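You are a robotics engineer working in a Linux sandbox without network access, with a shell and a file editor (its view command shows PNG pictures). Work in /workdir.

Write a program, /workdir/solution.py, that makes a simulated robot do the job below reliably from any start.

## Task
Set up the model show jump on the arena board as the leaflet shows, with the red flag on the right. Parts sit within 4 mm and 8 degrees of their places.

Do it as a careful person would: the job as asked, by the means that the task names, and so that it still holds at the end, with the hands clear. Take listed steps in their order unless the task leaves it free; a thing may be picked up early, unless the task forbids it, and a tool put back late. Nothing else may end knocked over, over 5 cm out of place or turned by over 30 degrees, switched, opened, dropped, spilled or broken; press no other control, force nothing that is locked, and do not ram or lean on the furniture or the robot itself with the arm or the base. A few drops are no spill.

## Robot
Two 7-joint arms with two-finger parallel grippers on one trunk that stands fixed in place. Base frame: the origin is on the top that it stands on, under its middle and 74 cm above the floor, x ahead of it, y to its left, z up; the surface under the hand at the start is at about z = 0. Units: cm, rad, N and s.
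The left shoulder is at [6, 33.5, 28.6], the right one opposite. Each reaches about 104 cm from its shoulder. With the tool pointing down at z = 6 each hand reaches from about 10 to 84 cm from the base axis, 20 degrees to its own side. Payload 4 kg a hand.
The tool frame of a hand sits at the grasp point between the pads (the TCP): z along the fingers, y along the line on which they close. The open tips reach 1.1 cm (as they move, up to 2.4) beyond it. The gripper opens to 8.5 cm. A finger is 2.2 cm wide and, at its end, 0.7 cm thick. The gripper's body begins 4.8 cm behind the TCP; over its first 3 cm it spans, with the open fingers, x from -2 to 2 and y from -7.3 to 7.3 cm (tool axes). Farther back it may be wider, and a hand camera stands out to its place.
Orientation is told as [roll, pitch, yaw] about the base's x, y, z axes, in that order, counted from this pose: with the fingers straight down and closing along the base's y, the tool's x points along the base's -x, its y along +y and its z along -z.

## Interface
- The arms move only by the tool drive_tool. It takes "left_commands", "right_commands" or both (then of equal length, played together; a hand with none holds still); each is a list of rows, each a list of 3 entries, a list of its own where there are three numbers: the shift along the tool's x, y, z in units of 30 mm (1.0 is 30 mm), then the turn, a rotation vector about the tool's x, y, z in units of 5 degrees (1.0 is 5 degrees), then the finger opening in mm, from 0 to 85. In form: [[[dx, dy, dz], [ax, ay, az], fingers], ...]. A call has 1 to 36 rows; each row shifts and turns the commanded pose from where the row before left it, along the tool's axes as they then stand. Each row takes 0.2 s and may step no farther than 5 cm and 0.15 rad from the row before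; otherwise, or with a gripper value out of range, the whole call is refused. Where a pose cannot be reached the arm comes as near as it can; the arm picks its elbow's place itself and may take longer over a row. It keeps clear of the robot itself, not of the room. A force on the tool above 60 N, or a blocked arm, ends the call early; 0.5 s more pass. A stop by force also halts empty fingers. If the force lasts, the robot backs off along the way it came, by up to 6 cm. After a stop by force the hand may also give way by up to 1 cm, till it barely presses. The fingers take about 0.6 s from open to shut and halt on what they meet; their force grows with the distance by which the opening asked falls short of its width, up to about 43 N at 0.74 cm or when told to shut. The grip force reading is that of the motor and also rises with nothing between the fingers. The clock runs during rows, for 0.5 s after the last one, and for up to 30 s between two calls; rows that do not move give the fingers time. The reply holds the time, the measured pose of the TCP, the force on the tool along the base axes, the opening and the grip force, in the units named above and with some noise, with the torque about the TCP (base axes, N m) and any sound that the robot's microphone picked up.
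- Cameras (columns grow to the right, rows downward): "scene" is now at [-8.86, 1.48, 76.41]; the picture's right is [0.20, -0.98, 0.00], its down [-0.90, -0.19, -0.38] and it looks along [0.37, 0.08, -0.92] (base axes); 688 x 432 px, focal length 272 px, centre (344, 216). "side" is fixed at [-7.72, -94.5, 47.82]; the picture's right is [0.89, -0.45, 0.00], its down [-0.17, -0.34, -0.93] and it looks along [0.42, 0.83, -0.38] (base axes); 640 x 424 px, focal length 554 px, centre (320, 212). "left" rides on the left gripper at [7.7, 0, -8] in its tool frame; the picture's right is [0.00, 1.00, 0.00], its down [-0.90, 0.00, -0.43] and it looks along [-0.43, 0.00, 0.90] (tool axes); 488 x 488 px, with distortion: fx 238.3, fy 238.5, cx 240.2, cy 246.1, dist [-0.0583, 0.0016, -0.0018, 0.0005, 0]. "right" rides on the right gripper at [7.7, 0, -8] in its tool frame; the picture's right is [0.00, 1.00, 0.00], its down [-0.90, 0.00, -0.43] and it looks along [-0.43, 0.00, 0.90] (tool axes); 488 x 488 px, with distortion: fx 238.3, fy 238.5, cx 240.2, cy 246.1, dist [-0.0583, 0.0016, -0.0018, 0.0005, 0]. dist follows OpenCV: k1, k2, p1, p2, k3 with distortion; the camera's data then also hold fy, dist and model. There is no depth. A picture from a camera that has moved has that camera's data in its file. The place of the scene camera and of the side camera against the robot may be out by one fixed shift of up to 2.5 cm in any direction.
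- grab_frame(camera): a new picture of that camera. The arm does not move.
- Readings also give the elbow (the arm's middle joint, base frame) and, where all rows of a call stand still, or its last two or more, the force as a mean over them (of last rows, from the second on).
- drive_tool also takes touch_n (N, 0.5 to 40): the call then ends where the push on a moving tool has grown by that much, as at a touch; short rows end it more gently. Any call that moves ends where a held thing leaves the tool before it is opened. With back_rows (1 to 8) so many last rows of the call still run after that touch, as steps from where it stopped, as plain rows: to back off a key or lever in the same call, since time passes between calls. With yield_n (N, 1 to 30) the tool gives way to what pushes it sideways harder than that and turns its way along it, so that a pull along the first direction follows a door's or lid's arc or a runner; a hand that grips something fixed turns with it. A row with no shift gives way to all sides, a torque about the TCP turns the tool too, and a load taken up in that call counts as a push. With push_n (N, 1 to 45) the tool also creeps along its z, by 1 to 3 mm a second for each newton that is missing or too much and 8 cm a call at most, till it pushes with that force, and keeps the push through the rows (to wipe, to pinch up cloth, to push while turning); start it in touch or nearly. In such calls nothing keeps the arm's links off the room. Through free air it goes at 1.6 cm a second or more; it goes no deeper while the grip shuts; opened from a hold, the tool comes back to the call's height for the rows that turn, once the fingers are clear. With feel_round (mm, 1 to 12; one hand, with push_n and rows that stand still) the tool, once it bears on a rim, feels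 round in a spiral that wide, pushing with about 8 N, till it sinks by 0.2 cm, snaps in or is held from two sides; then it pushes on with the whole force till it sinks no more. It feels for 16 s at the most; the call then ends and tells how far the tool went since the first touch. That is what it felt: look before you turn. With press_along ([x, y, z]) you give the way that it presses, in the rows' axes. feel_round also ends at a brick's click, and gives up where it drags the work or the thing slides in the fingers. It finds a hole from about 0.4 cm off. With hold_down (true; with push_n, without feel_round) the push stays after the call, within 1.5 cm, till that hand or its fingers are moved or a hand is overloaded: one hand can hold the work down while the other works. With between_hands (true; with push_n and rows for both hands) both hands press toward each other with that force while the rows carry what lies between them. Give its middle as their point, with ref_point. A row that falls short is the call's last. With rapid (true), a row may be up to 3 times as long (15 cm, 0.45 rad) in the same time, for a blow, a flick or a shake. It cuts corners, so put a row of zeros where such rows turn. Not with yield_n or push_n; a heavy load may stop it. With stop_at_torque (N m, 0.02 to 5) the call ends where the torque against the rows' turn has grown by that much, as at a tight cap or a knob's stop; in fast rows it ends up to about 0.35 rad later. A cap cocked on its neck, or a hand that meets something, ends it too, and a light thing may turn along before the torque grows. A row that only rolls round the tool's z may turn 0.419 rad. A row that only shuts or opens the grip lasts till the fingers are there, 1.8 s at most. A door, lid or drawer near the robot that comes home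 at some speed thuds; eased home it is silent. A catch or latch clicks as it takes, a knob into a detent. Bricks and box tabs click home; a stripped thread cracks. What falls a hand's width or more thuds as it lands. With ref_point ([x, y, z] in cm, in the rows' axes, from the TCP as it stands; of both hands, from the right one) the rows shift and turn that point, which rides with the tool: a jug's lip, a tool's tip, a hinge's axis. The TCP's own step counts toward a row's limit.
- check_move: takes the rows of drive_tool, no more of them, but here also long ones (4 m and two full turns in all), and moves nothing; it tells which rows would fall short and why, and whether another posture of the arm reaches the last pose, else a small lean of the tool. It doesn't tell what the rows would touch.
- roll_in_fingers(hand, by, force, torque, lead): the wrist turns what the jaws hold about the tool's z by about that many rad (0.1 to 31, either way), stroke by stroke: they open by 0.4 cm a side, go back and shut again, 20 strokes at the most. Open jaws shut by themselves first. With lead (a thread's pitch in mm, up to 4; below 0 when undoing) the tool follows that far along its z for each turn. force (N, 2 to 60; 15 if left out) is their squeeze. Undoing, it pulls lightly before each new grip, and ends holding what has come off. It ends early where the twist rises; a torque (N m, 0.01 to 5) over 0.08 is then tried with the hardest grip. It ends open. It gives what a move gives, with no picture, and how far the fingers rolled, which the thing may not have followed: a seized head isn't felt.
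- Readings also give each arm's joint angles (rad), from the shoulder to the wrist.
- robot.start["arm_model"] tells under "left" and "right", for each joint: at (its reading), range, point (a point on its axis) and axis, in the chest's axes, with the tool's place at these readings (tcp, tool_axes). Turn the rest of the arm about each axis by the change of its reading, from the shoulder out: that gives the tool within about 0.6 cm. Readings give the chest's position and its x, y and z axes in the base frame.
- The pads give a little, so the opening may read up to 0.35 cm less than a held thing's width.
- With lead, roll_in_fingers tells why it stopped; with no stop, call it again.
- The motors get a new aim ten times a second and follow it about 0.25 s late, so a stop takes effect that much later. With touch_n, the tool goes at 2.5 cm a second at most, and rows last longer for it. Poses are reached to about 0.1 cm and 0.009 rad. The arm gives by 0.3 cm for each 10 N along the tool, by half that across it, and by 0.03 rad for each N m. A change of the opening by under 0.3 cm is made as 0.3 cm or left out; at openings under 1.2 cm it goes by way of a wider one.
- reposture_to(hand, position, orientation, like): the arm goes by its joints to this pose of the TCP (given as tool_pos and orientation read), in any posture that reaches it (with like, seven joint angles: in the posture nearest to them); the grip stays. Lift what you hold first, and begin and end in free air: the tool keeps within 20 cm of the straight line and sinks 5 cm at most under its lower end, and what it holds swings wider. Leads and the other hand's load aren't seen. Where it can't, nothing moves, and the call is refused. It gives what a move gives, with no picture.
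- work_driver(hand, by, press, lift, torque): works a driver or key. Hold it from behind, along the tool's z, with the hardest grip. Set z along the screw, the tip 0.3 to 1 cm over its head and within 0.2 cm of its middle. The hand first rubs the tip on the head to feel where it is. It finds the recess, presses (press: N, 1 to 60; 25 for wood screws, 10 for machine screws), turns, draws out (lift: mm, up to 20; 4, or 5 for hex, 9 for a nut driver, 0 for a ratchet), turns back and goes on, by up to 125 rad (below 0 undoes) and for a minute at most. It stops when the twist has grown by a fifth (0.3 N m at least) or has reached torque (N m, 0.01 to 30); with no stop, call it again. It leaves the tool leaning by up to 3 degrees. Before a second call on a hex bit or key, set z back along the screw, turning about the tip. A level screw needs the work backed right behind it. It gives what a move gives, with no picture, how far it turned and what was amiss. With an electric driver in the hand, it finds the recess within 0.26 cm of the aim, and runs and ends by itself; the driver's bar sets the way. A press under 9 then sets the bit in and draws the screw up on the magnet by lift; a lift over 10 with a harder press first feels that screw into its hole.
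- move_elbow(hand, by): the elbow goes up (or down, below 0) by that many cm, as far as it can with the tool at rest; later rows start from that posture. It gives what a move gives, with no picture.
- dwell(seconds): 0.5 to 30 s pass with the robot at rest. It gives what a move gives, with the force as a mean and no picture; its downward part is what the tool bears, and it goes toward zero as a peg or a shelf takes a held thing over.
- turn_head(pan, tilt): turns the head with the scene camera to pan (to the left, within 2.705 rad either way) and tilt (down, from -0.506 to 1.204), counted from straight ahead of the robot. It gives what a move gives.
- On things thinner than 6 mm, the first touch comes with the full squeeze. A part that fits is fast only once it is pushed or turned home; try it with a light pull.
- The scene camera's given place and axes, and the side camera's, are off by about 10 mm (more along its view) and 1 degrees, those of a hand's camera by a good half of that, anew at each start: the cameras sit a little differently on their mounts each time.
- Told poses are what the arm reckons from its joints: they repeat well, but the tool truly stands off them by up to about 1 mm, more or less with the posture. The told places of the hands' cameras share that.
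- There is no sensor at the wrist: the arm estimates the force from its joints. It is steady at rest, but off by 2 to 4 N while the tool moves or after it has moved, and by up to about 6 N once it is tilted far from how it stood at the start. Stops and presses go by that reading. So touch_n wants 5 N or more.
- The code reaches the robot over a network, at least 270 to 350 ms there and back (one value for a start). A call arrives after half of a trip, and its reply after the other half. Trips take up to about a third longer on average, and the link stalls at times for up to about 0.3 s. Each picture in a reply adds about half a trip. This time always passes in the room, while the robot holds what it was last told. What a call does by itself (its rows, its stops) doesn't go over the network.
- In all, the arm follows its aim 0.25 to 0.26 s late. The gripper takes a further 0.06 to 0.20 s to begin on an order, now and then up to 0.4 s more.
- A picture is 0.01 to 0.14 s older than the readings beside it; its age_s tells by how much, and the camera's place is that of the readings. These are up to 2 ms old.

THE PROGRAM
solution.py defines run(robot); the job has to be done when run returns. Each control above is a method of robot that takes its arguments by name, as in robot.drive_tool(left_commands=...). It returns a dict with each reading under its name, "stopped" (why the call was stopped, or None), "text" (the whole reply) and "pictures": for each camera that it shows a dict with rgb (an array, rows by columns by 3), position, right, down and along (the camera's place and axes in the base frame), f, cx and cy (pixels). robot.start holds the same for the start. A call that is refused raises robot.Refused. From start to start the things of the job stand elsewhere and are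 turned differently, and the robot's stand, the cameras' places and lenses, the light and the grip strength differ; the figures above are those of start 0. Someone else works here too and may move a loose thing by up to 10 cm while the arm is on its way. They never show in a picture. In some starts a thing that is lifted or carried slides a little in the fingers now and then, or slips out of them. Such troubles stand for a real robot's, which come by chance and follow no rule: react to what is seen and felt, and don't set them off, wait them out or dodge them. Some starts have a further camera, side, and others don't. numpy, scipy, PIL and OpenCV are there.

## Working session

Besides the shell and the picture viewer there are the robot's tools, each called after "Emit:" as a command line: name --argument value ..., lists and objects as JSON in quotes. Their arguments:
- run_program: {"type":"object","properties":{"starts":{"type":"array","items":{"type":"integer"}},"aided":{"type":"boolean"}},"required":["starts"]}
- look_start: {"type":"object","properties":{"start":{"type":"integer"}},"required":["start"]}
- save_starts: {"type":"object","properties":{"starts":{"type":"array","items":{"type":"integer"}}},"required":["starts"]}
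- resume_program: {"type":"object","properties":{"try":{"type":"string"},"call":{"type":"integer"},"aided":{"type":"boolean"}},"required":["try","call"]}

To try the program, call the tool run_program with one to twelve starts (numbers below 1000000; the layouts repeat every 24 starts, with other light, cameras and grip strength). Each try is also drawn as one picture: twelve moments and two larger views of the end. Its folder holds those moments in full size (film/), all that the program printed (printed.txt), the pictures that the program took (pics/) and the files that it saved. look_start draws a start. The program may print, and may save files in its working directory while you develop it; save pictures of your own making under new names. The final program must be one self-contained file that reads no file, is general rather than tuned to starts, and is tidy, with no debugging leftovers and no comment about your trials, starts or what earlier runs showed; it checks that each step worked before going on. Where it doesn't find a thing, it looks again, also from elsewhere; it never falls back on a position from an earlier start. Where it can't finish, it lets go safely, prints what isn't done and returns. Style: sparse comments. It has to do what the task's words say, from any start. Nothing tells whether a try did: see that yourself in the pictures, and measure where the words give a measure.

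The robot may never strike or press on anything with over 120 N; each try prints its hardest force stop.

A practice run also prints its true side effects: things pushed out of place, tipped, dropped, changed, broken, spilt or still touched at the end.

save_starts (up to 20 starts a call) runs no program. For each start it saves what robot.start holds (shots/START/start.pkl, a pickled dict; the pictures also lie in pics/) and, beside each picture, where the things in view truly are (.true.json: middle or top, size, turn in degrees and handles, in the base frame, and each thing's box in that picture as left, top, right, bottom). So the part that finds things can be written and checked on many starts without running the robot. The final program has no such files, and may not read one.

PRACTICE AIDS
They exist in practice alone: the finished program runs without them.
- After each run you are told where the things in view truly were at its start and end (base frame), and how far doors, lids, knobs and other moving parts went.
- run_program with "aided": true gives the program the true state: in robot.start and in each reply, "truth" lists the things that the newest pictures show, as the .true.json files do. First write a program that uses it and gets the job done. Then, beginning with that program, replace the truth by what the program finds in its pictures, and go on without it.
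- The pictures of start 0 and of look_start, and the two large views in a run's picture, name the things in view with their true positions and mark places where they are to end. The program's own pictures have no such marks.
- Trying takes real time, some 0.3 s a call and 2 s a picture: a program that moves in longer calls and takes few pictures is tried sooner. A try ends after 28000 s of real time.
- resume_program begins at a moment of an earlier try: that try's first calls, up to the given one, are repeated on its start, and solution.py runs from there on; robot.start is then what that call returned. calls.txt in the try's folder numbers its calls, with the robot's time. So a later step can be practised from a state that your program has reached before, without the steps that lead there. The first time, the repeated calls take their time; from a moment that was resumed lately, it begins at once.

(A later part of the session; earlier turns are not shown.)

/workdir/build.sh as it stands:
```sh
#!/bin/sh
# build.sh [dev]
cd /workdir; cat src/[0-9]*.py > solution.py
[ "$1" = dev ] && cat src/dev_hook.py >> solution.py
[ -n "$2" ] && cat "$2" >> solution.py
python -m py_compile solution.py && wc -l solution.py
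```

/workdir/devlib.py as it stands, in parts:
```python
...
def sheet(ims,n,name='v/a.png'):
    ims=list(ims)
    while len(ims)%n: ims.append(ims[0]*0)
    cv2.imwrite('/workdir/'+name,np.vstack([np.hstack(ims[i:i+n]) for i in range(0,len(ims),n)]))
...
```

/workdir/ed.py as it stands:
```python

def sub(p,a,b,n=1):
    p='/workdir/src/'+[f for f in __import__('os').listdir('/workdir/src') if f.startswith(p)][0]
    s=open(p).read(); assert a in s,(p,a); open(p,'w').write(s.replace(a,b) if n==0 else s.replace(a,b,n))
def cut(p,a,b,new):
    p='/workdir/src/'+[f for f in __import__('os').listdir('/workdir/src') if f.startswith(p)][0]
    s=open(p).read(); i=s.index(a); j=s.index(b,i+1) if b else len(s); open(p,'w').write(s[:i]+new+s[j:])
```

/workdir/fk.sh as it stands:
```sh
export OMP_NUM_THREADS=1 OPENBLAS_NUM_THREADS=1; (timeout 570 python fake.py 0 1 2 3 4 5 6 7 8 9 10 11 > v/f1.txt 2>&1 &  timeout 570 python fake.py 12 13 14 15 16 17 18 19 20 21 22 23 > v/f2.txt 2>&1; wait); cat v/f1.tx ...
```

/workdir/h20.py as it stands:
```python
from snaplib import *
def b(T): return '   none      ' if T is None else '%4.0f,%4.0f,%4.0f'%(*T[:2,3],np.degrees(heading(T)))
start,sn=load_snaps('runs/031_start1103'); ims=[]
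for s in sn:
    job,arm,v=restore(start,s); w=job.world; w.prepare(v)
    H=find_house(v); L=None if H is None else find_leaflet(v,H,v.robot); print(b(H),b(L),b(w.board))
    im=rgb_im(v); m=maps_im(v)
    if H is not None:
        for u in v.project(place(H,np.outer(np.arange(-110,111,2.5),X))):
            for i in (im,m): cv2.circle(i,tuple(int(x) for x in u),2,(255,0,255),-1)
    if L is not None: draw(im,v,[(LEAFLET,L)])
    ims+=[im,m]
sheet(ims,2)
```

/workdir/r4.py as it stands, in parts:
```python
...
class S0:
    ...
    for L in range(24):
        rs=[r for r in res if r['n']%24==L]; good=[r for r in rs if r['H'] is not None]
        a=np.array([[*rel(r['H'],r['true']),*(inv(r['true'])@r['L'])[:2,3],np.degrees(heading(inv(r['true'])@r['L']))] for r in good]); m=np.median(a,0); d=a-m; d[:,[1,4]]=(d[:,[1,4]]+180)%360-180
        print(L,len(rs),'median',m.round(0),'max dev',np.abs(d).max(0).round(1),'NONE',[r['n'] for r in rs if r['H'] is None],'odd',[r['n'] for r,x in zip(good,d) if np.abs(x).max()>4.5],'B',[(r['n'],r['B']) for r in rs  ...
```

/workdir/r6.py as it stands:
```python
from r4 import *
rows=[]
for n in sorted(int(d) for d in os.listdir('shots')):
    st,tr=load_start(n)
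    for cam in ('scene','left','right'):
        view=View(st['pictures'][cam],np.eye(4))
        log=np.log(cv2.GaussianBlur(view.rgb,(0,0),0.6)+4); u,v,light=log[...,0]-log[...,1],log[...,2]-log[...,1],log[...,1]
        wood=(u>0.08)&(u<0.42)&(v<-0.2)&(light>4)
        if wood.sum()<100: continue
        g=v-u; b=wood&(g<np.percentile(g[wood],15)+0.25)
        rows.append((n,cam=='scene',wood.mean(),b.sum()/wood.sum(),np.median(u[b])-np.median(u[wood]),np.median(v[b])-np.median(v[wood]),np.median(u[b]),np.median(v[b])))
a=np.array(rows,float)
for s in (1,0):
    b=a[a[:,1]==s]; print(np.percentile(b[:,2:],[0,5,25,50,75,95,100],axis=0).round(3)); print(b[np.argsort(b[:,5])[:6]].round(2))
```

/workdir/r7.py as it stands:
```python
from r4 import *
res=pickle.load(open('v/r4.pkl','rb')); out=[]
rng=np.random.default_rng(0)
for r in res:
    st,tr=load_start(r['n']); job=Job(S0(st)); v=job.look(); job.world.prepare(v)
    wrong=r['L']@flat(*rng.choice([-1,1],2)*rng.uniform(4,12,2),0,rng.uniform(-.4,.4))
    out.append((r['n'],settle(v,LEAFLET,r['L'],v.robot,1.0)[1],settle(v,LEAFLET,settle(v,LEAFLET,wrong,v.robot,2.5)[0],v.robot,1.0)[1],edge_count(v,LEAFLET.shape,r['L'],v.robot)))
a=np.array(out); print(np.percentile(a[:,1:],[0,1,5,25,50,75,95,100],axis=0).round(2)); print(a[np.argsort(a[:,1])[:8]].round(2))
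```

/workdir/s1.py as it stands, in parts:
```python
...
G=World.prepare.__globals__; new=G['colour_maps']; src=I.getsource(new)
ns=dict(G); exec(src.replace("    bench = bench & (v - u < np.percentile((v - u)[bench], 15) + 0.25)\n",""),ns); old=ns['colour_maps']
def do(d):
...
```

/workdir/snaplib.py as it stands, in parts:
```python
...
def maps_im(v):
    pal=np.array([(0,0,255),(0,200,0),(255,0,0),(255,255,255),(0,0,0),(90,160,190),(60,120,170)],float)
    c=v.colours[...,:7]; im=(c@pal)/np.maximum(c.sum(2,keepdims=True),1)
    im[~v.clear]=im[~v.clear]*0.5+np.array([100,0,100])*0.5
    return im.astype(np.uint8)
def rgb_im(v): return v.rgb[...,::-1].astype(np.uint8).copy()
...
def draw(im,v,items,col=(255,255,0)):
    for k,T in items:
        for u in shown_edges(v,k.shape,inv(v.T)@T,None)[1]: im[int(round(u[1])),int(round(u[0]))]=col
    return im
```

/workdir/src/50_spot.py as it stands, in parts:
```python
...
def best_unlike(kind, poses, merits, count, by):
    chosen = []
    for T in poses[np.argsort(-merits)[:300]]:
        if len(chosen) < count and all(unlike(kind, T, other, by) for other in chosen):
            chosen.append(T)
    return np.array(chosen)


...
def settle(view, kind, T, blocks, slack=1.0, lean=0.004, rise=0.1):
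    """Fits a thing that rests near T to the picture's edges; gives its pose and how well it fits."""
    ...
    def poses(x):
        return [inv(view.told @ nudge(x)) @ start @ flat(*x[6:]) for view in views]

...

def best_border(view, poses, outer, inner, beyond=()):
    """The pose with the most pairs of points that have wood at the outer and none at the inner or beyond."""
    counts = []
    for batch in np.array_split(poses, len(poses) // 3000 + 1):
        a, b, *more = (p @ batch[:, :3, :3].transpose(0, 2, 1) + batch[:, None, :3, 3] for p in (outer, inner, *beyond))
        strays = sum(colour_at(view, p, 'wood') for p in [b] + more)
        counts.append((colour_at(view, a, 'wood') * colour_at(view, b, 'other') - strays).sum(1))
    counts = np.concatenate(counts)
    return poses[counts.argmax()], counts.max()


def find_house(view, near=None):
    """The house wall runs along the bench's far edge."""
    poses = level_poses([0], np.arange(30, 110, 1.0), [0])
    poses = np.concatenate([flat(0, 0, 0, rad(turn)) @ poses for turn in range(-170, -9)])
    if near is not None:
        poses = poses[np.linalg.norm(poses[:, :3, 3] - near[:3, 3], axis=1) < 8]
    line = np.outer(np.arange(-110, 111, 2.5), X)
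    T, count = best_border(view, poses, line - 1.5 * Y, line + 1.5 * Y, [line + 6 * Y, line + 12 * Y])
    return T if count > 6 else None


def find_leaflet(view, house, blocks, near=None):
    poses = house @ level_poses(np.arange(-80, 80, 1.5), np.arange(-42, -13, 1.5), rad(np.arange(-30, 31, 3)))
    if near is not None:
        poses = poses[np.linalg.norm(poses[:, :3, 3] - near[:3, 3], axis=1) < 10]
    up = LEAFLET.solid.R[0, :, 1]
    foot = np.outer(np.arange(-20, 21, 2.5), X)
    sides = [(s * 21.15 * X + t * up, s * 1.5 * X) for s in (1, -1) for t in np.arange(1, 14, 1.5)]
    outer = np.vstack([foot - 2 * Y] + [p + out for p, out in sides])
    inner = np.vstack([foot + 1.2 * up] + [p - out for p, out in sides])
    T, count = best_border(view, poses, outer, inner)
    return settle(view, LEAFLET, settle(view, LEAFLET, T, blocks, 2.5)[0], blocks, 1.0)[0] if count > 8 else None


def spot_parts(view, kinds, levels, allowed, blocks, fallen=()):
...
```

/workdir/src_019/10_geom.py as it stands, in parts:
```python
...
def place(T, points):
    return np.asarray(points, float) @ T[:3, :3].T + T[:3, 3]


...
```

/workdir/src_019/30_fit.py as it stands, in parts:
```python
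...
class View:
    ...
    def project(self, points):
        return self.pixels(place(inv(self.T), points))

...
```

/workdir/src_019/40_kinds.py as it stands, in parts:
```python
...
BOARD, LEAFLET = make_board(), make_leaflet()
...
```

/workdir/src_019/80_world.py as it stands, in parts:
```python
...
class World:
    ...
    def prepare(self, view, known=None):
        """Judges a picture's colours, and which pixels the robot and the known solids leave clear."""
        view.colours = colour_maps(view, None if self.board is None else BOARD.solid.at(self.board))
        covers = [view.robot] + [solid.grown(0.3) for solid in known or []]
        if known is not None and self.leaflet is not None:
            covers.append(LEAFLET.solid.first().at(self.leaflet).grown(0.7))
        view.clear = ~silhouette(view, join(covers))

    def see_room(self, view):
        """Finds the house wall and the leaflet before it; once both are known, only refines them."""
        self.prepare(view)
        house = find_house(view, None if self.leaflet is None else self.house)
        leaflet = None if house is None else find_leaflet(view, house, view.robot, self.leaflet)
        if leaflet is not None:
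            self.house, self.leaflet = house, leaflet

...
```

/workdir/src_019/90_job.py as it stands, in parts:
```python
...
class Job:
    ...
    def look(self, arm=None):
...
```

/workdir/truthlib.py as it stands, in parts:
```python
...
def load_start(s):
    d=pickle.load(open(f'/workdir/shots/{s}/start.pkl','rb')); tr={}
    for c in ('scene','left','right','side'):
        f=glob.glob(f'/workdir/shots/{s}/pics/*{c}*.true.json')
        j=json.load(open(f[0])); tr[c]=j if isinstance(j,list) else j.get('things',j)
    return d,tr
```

View /workdir/v/a.png

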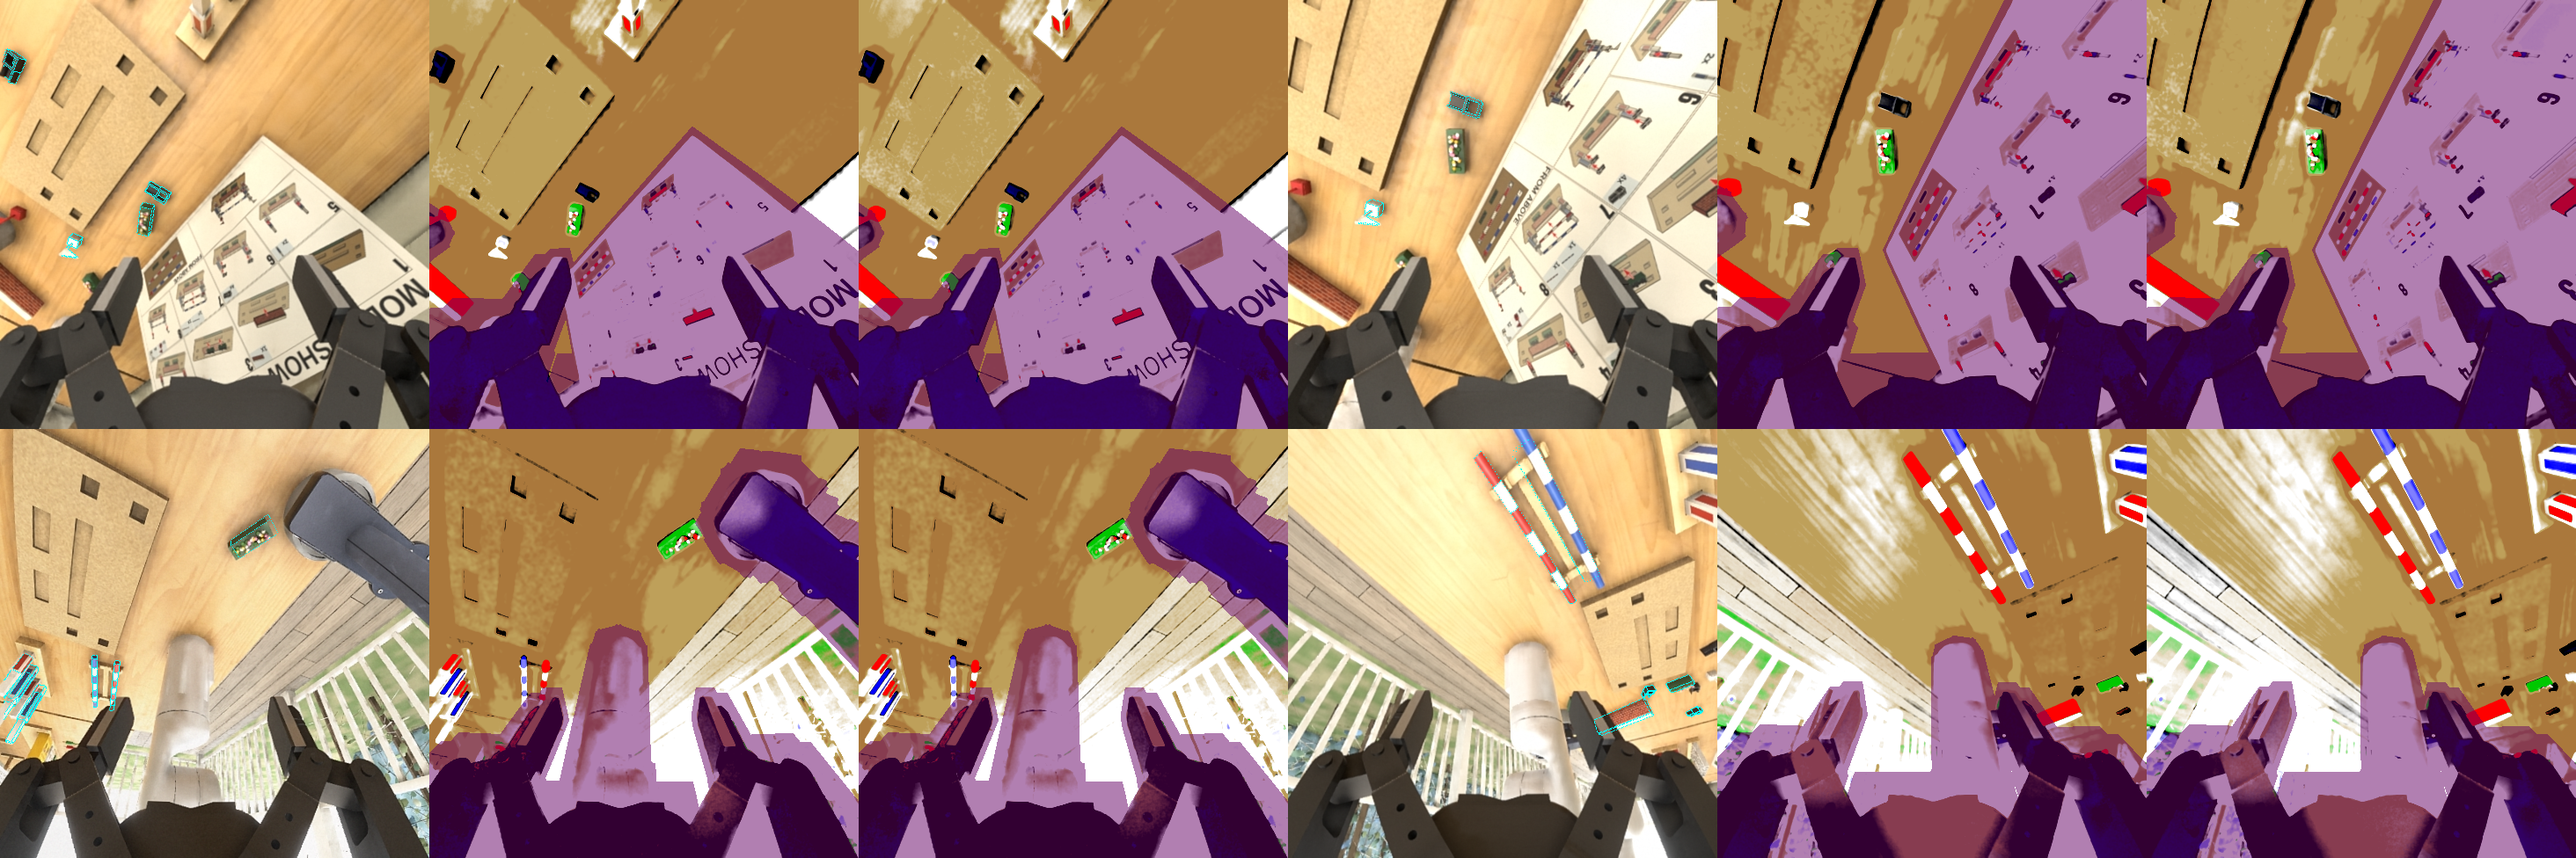

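```bash
cd /workdir && export OMP_NUM_THREADS=1 && python - <<'E'
from ed import *
sub('50',"15) + 0.25)","15) + 0.35)")
sub('50',"""    return settle(view, LEAFLET, settle(view, LEAFLET, T, blocks, 2.5)[0], blocks, 1.0)[0] if count > 8 else None
""","""    T, score = settle(view, LEAFLET, settle(view, LEAFLET, T, blocks, 2.5)[0], blocks, 1.0)
    return T if count > 8 and score > 0.45 else None
""")
sub('80',"""        if leaflet is not None:
            self.house, self.leaflet = house, leaflet""","""        if leaflet is not None or self.house is None:
            self.house, self.leaflet = house, leaflet""")
E
./build.sh dev && sed -i 's/+ 0.25)/+ 0.35)/' s1.py && sed -i 's/+0.25)/+0.35)/' r6.py && python r6.py && python h20.py && sed -i "s/if r\['H'\] is not None\]/if r['L'] is not None]/; s/if r\['H'\] is None\]/if r['L'] is None]/" r4.py && python r4.py | sed 's/np.float64//g' && python s1.py | sed 's/np.int64//g'
```

```text
2506 solution.py
[[ 0.226  0.564  0.    -0.094  0.113 -0.532]
 [ 0.348  0.833  0.    -0.023  0.166 -0.498]
 [ 0.385  0.967  0.    -0.004  0.205 -0.451]
 [ 0.428  0.986  0.001 -0.002  0.228 -0.428]
 [ 0.492  0.997  0.002 -0.     0.251 -0.398]
 [ 0.542  1.     0.01   0.     0.282 -0.358]
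 [ 0.647  1.     0.043  0.     0.356 -0.296]]
[[1103.      1.      0.53    0.56    0.04   -0.09    0.28   -0.5 ]
 [ 436.      1.      0.65    0.57    0.03   -0.08    0.36   -0.53]
 [ 400.      1.      0.54    0.67    0.02   -0.06    0.29   -0.5 ]
 [  71.      1.      0.51    0.85    0.02   -0.03    0.26   -0.48]
 [ 255.      1.      0.51    0.82    0.02   -0.03    0.29   -0.5 ]
 [  34.      1.      0.5     0.8     0.01   -0.03    0.3    -0.48]]
[[ 0.288  0.534  0.    -0.224  0.104 -0.531]
 [ 0.444  0.929  0.    -0.01   0.153 -0.434]
 [ 0.539  0.981  0.    -0.002  0.185 -0.395]
 [ 0.58   0.996  0.    -0.     0.208 -0.371]
 [ 0.616  1.     0.001 -0.     0.226 -0.339]
 [ 0.674  1.     0.005  0.     0.259 -0.295]
 [ 0.739  1.     0.05   0.     0.351 -0.255]]
[[ 71.     0.     0.41   0.53   0.05  -0.22   0.17  -0.53]
 [ 55.     0.     0.71   0.81   0.03  -0.04   0.29  -0.46]
 [ 29.     0.     0.7    0.8    0.01  -0.02   0.35  -0.52]
 [359.     0.     0.66   0.87   0.01  -0.02   0.25  -0.41]
 [434.     0.     0.54   0.86   0.01  -0.02   0.24  -0.42]
 [ 51.     0.     0.65   0.9    0.    -0.02   0.26  -0.44]]
  40, -41,-136   52,   3,-131    none      
  39, -40,-136   53,   4,-133   33,  14,-141
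0 6 median [ 55. -94.  28.   5. -97.] max dev [3.  1.  1.9 1.9 0.6] NONE [] odd [] B []
1 6 median [49. -3. -1. 23. -3.] max dev [4.  1.  1.7 3.5 1.7] NONE [] odd [] B []
2 12 median [ 56. -96.  29.  -1. -98.] max dev [5.2 2.  3.3 2.9 3.2] NONE [] odd [458] B []
3 6 median [ 54. -77.  22.  15. -70.] max dev [3.6 3.  2.8 2.6 2.3] NONE [] odd [] B []
4 5 median [52. 10. -2. 28.  9.] max dev [3.8 1.  1.9 2.  1.4] NONE [] odd [] B []
5 5 median [ 49.   8. -11.  23.  15.] max dev [3.6 2.  4.3 2.7 1. ] NONE [] odd [] B []
6 5 median [51. -8.  4. 21. 10.] max dev [3.  1.  1.6 2.1 0.7] NONE [] odd [] B []
7 5 median [ 47.   6. -10.  20.   6.] max dev [2.  1.  2.4 2.7 0.8] NONE [] odd [] B []
8 5 median [ 57.   9. -14.  32.  13.] max dev [4.  2.  2.1 3.6 2.1] NONE [] odd [] B []
9 5 median [ 55.  75. -29.  -4.  82.] max dev [2.9 2.  2.  1.8 0.7] NONE [] odd [] B []
10 5 median [ 49.   2. -13.  20.   3.] max dev [4.4 1.  5.  3.  3.7] NONE [] odd [418] B [(418, ((5.128288614730537), (1.0273277258331068)))]
11 5 median [  48.  -98.   26.    6. -105.] max dev [3.4 3.  2.4 1.1 1.4] NONE [] odd [] B []
12 5 median [51. -1. -4. 27. -4.] max dev [2.  2.  1.3 0.9 2.5] NONE [] odd [] B []
13 5 median [ 44. -11.   2.  19. -17.] max dev [3.2 3.  1.3 1.9 1.3] NONE [] odd [] B []
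14 5 median [  49. -177.    3.  -21.  176.] max dev [4.4 2.  2.1 3.2 1.5] NONE [] odd [] B []
15 11 median [51.  3. -1. 24.  2.] max dev [4.8 2.  1.9 3.6 2.5] NONE [423] odd [39] B []
16 6 median [49.  0. -4. 27.  2.] max dev [5.1 3.  1.6 3.9 2.7] NONE [] odd [16] B []
17 6 median [51.  2. 12. 24.  5.] max dev [2.1 2.5 2.3 2.3 1.3] NONE [] odd [] B []
18 6 median [ 49. -89.  26.  -8. -81.] max dev [3.7 2.  3.2 3.2 2.3] NONE [] odd [] B []
19 6 median [ 51. 176.   0. -27. 179.] max dev [4.3 2.  2.8 3.5 1.3] NONE [] odd [] B []
20 6 median [ 53. 176.   9. -23.  -0.] max dev [  6.9   2.    1.7   4.6 179.8] NONE [] odd [20, 44, 68, 404, 428, 452] B []
21 6 median [50.  0. -9. 28. -2.] max dev [3.  1.  1.7 2.3 0.8] NONE [] odd [] B []
22 6 median [48.  0.  2. 24. -3.] max dev [3.7 0.5 2.8 2.8 0.7] NONE [] odd [] B []
23 14 median [ 47.   5. -10.  22.  11.] max dev [3.1 5.  2.3 2.  2.5] NONE [] odd [239] B []
99 [242  18 243  18]
[('031_start1110', (68), 0, 0, 1, 0), ('031_start1117', 10, 4, 3, 4, 4), ('031_start1119', 10, 2, 1, 2, 0)]
```

```bash
cd /workdir && export OMP_NUM_THREADS=1 && cat > h21.py <<'E'
from r4 import *
ims=[]
for n in (423,39):
    st,tr=load_start(n); job=Job(S0(st)); v=job.look(); w=job.world; w.prepare(v)
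    H=find_house(v); L=find_leaflet(v,H,v.robot); im=rgb_im(v); m=maps_im(v)
    for u in v.project(place(H,np.outer(np.arange(-110,111,2.5),X))):
        for i in (im,m): cv2.circle(i,tuple(int(x) for x in u),2,(255,0,255),-1)
    if L is not None: draw(im,v,[(LEAFLET,L)])
    ims+=[im,m]
sheet(ims,2)
E
python h21.py
```

```text
(no output)
```

View /workdir/v/a.png

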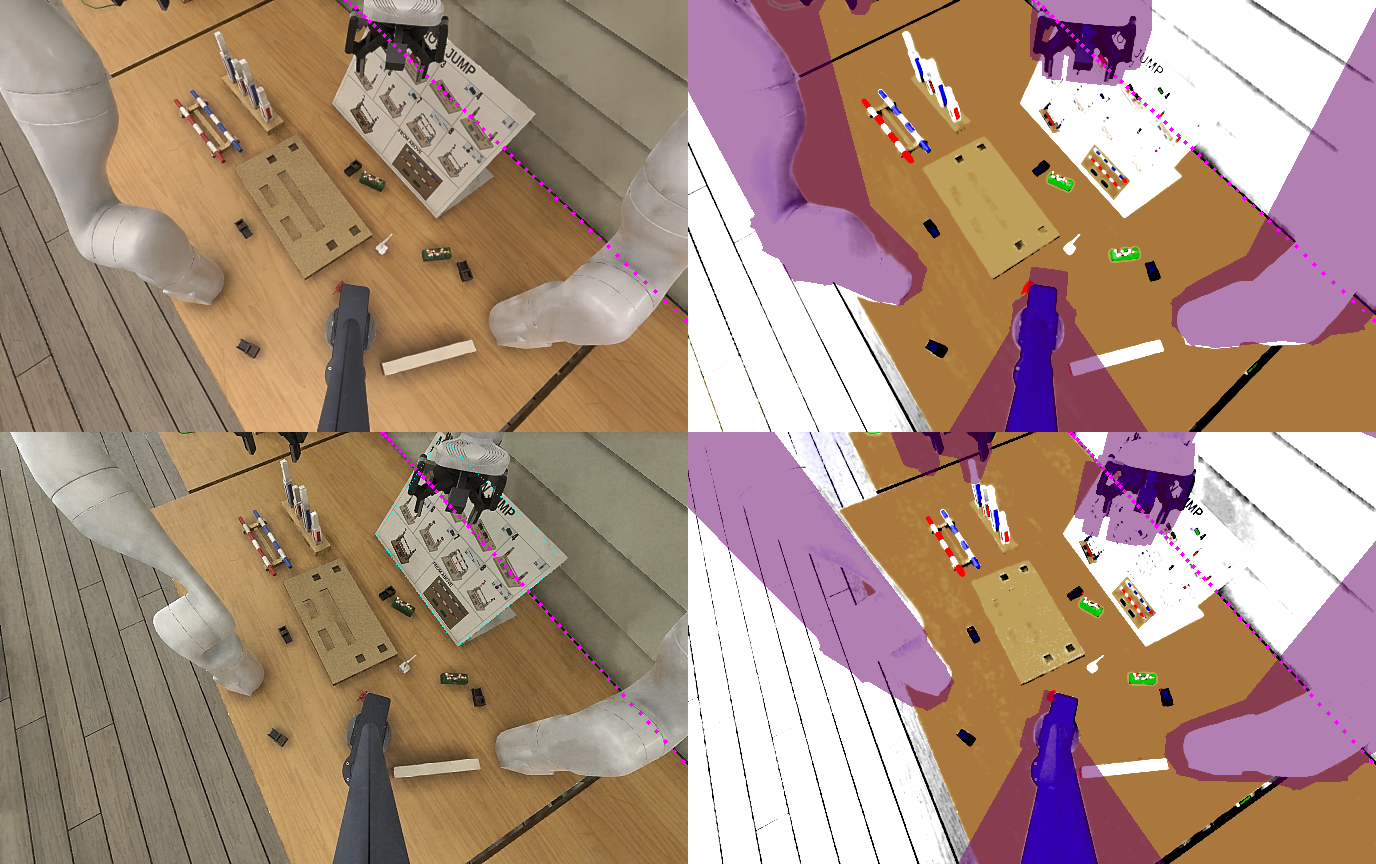

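```bash
cd /workdir && export OMP_NUM_THREADS=1 && python - <<'E'
from ed import *
sub('50','''def best_border(view, poses, outer, inner, beyond=()):
    """The pose with the most pairs of points that have wood at the outer and none at the inner or beyond."""''','''def border_counts(view, poses, outer, inner, beyond=()):
    """For each pose, how many pairs of points have wood at the outer and none at the inner or beyond."""''')
sub('50','''    counts = np.concatenate(counts)
    return poses[counts.argmax()], counts.max()
''','''    return np.concatenate(counts)
''')
sub('50','''    T, count = best_border(view, poses, line - 1.5 * Y, line + 1.5 * Y, [line + 6 * Y, line + 12 * Y])
    return T if count > 6 else None
''','''    counts = border_counts(view, poses, line - 1.5 * Y, line + 1.5 * Y, [line + 6 * Y, line + 12 * Y])
    return poses[counts.argmax()] if counts.max() > 6 else None
''')
sub('50','''    T, count = best_border(view, poses, outer, inner)
    T, score = settle(view, LEAFLET, settle(view, LEAFLET, T, blocks, 2.5)[0], blocks, 1.0)
    return T if count > 8 and score > 0.45 else None
''','''    counts = border_counts(view, poses, outer, inner)
    rough = [settle(view, LEAFLET, T, blocks, 2.5)[0] for T in best_unlike(LEAFLET, poses, counts, 6, 3)]
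    T, score = max((settle(view, LEAFLET, T, blocks, 1.0) for T in rough), key=lambda fit: fit[1])
    return T if counts.max() > 8 and score > 0.45 else None
''')
E
grep -n best_border src/*.py; ./build.sh dev && cp v/r4.pkl v/r4_old.pkl && python r4.py | sed 's/np.float64//g'; python r7.py
```

```text
2506 solution.py
0 6 median [ 55. -94.  28.   5. -97.] max dev [3.  1.  1.9 1.9 0.6] NONE [] odd [] B []
1 6 median [49. -3. -1. 23. -3.] max dev [4.  1.  1.7 3.5 2.2] NONE [] odd [] B []
2 12 median [ 56. -96.  29.  -1. -98.] max dev [5.2 2.  3.2 4.2 2.6] NONE [] odd [458] B []
3 6 median [ 54. -77.  22.  15. -70.] max dev [3.6 3.  2.8 2.6 2.4] NONE [] odd [] B []
4 5 median [52. 10. -2. 28.  9.] max dev [3.8 1.  1.8 2.2 2.1] NONE [] odd [] B []
5 5 median [ 49.   8. -12.  22.  15.] max dev [3.6 2.  6.8 2.  4.5] NONE [] odd [29, 53] B []
6 5 median [51. -8.  3. 22. 10.] max dev [3.  1.  1.9 3.  1.4] NONE [] odd [] B []
7 5 median [ 47.   6. -10.  20.   6.] max dev [2.  1.  2.4 2.4 1.3] NONE [] odd [] B []
8 5 median [ 57.   9. -14.  32.  13.] max dev [4.  2.  2.1 3.6 2.1] NONE [] odd [] B []
9 5 median [ 55.  75. -29.  -3.  82.] max dev [2.9 2.  2.  1.4 0.7] NONE [] odd [] B []
10 5 median [ 49.   2. -13.  20.   3.] max dev [4.4 1.  4.9 3.3 2.6] NONE [] odd [418] B [(418, ((5.128288614730537), (1.0273277258331068)))]
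11 5 median [  48.  -98.   27.    6. -106.] max dev [3.4 3.  3.4 3.8 3. ] NONE [] odd [] B []
12 5 median [51. -1. -4. 27. -4.] max dev [2.  2.  1.3 1.  2.5] NONE [] odd [] B []
13 5 median [ 44. -11.   1.  19. -17.] max dev [3.2 3.  3.  2.7 1.3] NONE [] odd [] B []
14 5 median [  49. -177.    3.  -21.  176.] max dev [4.4 2.  2.1 3.2 1.5] NONE [] odd [] B []
15 11 median [50.  3. -1. 24.  2.] max dev [5.1 2.  1.9 3.5 1.5] NONE [] odd [39] B []
16 6 median [49.  0. -4. 27.  2.] max dev [5.1 3.  1.4 4.9 2.7] NONE [] odd [16, 424] B []
17 6 median [51.  2. 12. 24.  5.] max dev [2.1 2.5 2.7 2.6 5.5] NONE [] odd [65] B []
18 6 median [ 49. -89.  26.  -8. -81.] max dev [3.7 2.  2.8 3.2 2.2] NONE [] odd [] B []
19 6 median [ 51. 176.   0. -27. 179.] max dev [4.3 2.  2.  3.3 4.1] NONE [] odd [] B []
20 6 median [ 53. 176.   9. -23.  -0.] max dev [  6.9   2.    1.7   4.6 179.7] NONE [] odd [20, 44, 68, 404, 428, 452] B []
21 6 median [50.  0. -9. 29. -2.] max dev [3.  1.  1.5 6.2 1.2] NONE [] odd [429] B []
22 6 median [48.  0.  2. 24. -3.] max dev [3.7 0.5 2.  2.7 1.5] NONE [] odd [] B []
23 14 median [ 47.   5. -11.  22.  11.] max dev [3.1 5.  2.6 2.  2.5] NONE [] odd [239] B []
[[  0.6    0.1   66.  ]
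 [  0.61   0.14  70.  ]
 [  0.67   0.18  84.55]
 [  0.78   0.25 101.  ]
 [  0.88   0.31 109.  ]
 [  0.98   0.38 120.  ]
 [  1.     0.47 128.  ]
 [  1.     0.55 144.  ]]
[[418.     0.6    0.39 118.  ]
 [ 29.     0.61   0.29  99.  ]
 [ 38.     0.62   0.34 115.  ]
 [409.     0.63   0.46 108.  ]
 [ 71.     0.64   0.3  119.  ]
 [ 35.     0.65   0.37 121.  ]
 [ 53.     0.67   0.3  115.  ]
 [457.     0.67   0.4  125.  ]]
```

```bash
cd /workdir && export OMP_NUM_THREADS=1 && python - <<'E'
from ed import *
sub('50','''    T, score = max((settle(view, LEAFLET, T, blocks, 1.0) for T in rough), key=lambda fit: fit[1])
''','''    fits = [settle(view, LEAFLET, T, blocks, 1.0) for T in rough]
    T, score = max(fits, key=lambda fit: fit[1] + 0.2 * (fit is fits[0]))
''')
E
./build.sh dev && python r4.py | sed 's/np.float64//g' | cut -c1-140
```

```text
2507 solution.py
0 6 median [ 55. -94.  28.   5. -97.] max dev [3.  1.  1.9 1.9 0.6] NONE [] odd [] B []
1 6 median [49. -3. -1. 23. -3.] max dev [4.  1.  1.7 3.5 1.7] NONE [] odd [] B []
2 12 median [ 56. -96.  29.  -1. -98.] max dev [5.2 2.  3.3 3.  3.2] NONE [] odd [458] B []
3 6 median [ 54. -77.  22.  15. -70.] max dev [3.6 3.  2.8 2.6 2.3] NONE [] odd [] B []
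4 5 median [52. 10. -2. 28.  9.] max dev [3.8 1.  1.9 2.  1.4] NONE [] odd [] B []
5 5 median [ 49.   8. -11.  23.  15.] max dev [3.6 2.  4.3 2.7 1. ] NONE [] odd [] B []
6 5 median [51. -8.  4. 21. 10.] max dev [3.  1.  1.6 2.1 0.7] NONE [] odd [] B []
7 5 median [ 47.   6. -10.  20.   6.] max dev [2.  1.  2.4 2.7 0.8] NONE [] odd [] B []
8 5 median [ 57.   9. -14.  32.  13.] max dev [4.  2.  2.1 3.6 2.1] NONE [] odd [] B []
9 5 median [ 55.  75. -29.  -4.  82.] max dev [2.9 2.  2.  1.8 0.7] NONE [] odd [] B []
10 5 median [ 49.   2. -13.  20.   3.] max dev [4.4 1.  5.  3.  1.2] NONE [] odd [418] B [(418, ((5.128288614730537), (1.0273277258331068)))
11 5 median [  48.  -98.   26.    6. -105.] max dev [3.4 3.  2.4 1.1 1.4] NONE [] odd [] B []
12 5 median [51. -1. -4. 27. -4.] max dev [2.  2.  1.3 0.9 2.5] NONE [] odd [] B []
13 5 median [ 44. -11.   2.  19. -17.] max dev [3.2 3.  1.3 1.9 1.3] NONE [] odd [] B []
14 5 median [  49. -177.    3.  -21.  176.] max dev [4.4 2.  2.1 3.2 1.5] NONE [] odd [] B []
15 11 median [50.  3. -1. 24.  2.] max dev [5.1 2.  1.9 3.7 1.5] NONE [] odd [39] B []
16 6 median [49.  0. -4. 27.  2.] max dev [5.1 3.  1.6 3.9 2.7] NONE [] odd [16] B []
17 6 median [51.  2. 12. 24.  5.] max dev [2.1 2.5 2.3 2.3 1.3] NONE [] odd [] B []
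18 6 median [ 49. -89.  26.  -8. -81.] max dev [3.7 2.  3.2 3.2 2.3] NONE [] odd [] B []
19 6 median [ 51. 176.   0. -27. 179.] max dev [4.3 2.  2.8 3.5 1.4] NONE [] odd [] B []
20 6 median [ 53. 176.   9. -23.  -0.] max dev [  6.9   2.    1.7   4.6 179.7] NONE [] odd [20, 44, 68, 404, 428, 452] B []
21 6 median [50.  0. -9. 28. -2.] max dev [3.  1.  1.7 2.3 0.8] NONE [] odd [] B []
22 6 median [48.  0.  2. 24. -3.] max dev [3.7 0.5 2.8 2.8 0.7] NONE [] odd [] B []
23 14 median [ 47.   5. -10.  22.  11.] max dev [3.1 5.  2.8 2.  2.5] NONE [] odd [239] B []
```

```bash
cd /workdir && sh fk.sh | cut -c1-120 && rm -rf src_020 && cp -r src src_020 && ./build.sh dev
```

```text
0 done sim 520 cpu 7 room 0.13 rest [  1. -59.] wall:l0 plan:r0* plan:r0* stan:l0* stan:l0 stan:l0 stan:l0 cup:l0 cup:r0
1 done sim 438 cpu 7 room 0.12 rest [  1. -59.] wall:r0 plan:r0 plan:r0 stan:l0 stan:l0 stan:l0 stan:l0 cup:l0 cup:l0* c
2 done sim 509 cpu 15 room 0.11 rest [ 30. -24.] wall:l0 plan:r0 plan:r12 stan:l0 stan:l45(c3.3) stan:l0 stan:l12 cup:l0
3 done sim 467 cpu 8 room 0.12 rest [  1. -59.] wall:l0 plan:l0 plan:r0 stan:l0* stan:l12 stan:l0 stan:l24 cup:l0 cup:l0
4 done sim 466 cpu 8 room 0.10 rest [  1. -59.] wall:l12 plan:r0 plan:r0 stan:l0 stan:l0 stan:l0 stan:l0 cup:l0* cup:l0 
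5 done sim 475 cpu 10 room 0.12 rest [  1. -59.] wall:l0 plan:l0 plan:l12 stan:l0 stan:l0 stan:l0 stan:l0 cup:l0 cup:l0 
6 done sim 504 cpu 8 room 0.10 rest [  1. -59.] wall:l0 plan:l0 plan:r24* stan:l0 stan:l0 stan:l0 stan:l0 cup:l0 cup:l0*
7 done sim 488 cpu 10 room 0.11 rest [  1. -59.] wall:l0 plan:r0 plan:r24 stan:l0 stan:l0 stan:l0 stan:l0 cup:l0 cup:r0 
8 done sim 471 cpu 7 room 0.10 rest [  1. -59.] wall:r0 plan:r0 plan:r0 stan:l0* stan:l0 stan:l0 stan:l0 cup:l0 cup:r0 c
9 done sim 454 cpu 7 room 0.10 rest [  1. -59.] wall:r0 plan:r0 plan:l0 stan:l0 stan:l0 stan:l0 stan:l0 cup:r0 cup:r0 cu
10 done sim 458 cpu 7 room 0.10 rest [  1. -59.] wall:l0 plan:r0* plan:r0 stan:l0 stan:l0 stan:l0 stan:l0 cup:l0* cup:l0
11 done sim 476 cpu 8 room 0.11 rest [  1. -59.] wall:l0 plan:l0 plan:l0 stan:l0 stan:l0 stan:l0 stan:l0* cup:l0 cup:l0 
12 done sim 491 cpu 12 room 0.13 rest [  1. -59.] wall:l24 plan:l0* plan:l24 stan:l0* stan:l0 stan:l0 stan:l0 cup:l0* cu
13 done sim 444 cpu 10 room 0.11 rest [  1. -59.] wall:r24 plan:r12 plan:r12 stan:r0 stan:r0 stan:r0 stan:r0 cup:r0 cup:
14 done sim 501 cpu 14 room 0.10 rest [  1. -59.] wall:l12 plan:l0 plan>STAGE:r24(c4.3) plan:l0 stan:l0 stan:l0 stan:l0 
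15 done sim 467 cpu 14 room 0.11 rest [ 30. -24.] flag>STAGE:r37(c3.3) wall:l0 plan:l12 plan:r0* stan:l0 stan:l0 stan:l0
16 done sim 514 cpu 15 room 0.11 rest [  1. -59.] wall:r12 plan:r0 plan:l0 stan:l0 stan:l0 stan:l0 stan:l0 cup:l0 cup:l0
17 done sim 420 cpu 8 room 0.11 rest [  1. -59.] wall:l0 plan:l0 plan:l12(c3.0) stan:l0 stan:l0 stan:l0 stan:l0 cup:l0* 
18 done sim 522 cpu 26 room 0.09 rest [  1. -59.] wall:l0 plan:r0 plan:r0 stan:l0 stan:l37(c4.9)* stan:l0 stan:l24 cup:l
19 done sim 485 cpu 8 room 0.10 rest [  1. -59.] wall:r0 plan:r0 plan:r12 stan:l0 stan:l12 stan:l0* stan:l24* cup:l0* cu
20 done sim 461 cpu 17 room 0.10 rest [  1. -59.] wall:r0 plan:r0 plan:r0 stan:l0 stan:l12 stan:l0 stan:l12 cup:l0 cup:l
21 done sim 545 cpu 9 room 0.11 rest [  1. -59.] wall:l0 plan:l0 plan:r0 stan:l0 stan:l0* stan:l0* stan:l0 cup:l0* cup:r
22 done sim 473 cpu 11 room 0.11 rest [  1. -59.] wall:l12 plan:r0 plan:r0 stan:l0 stan:l12 stan:l0 stan:l0 cup:l0 cup:l
23 done sim 469 cpu 9 room 0.13 rest [ 30. -24.] wall:l0* plan:l0 plan:r24(c3.2)* stan:l0 stan:l0 stan:l0 stan:l12* cup:
2507 solution.py
```

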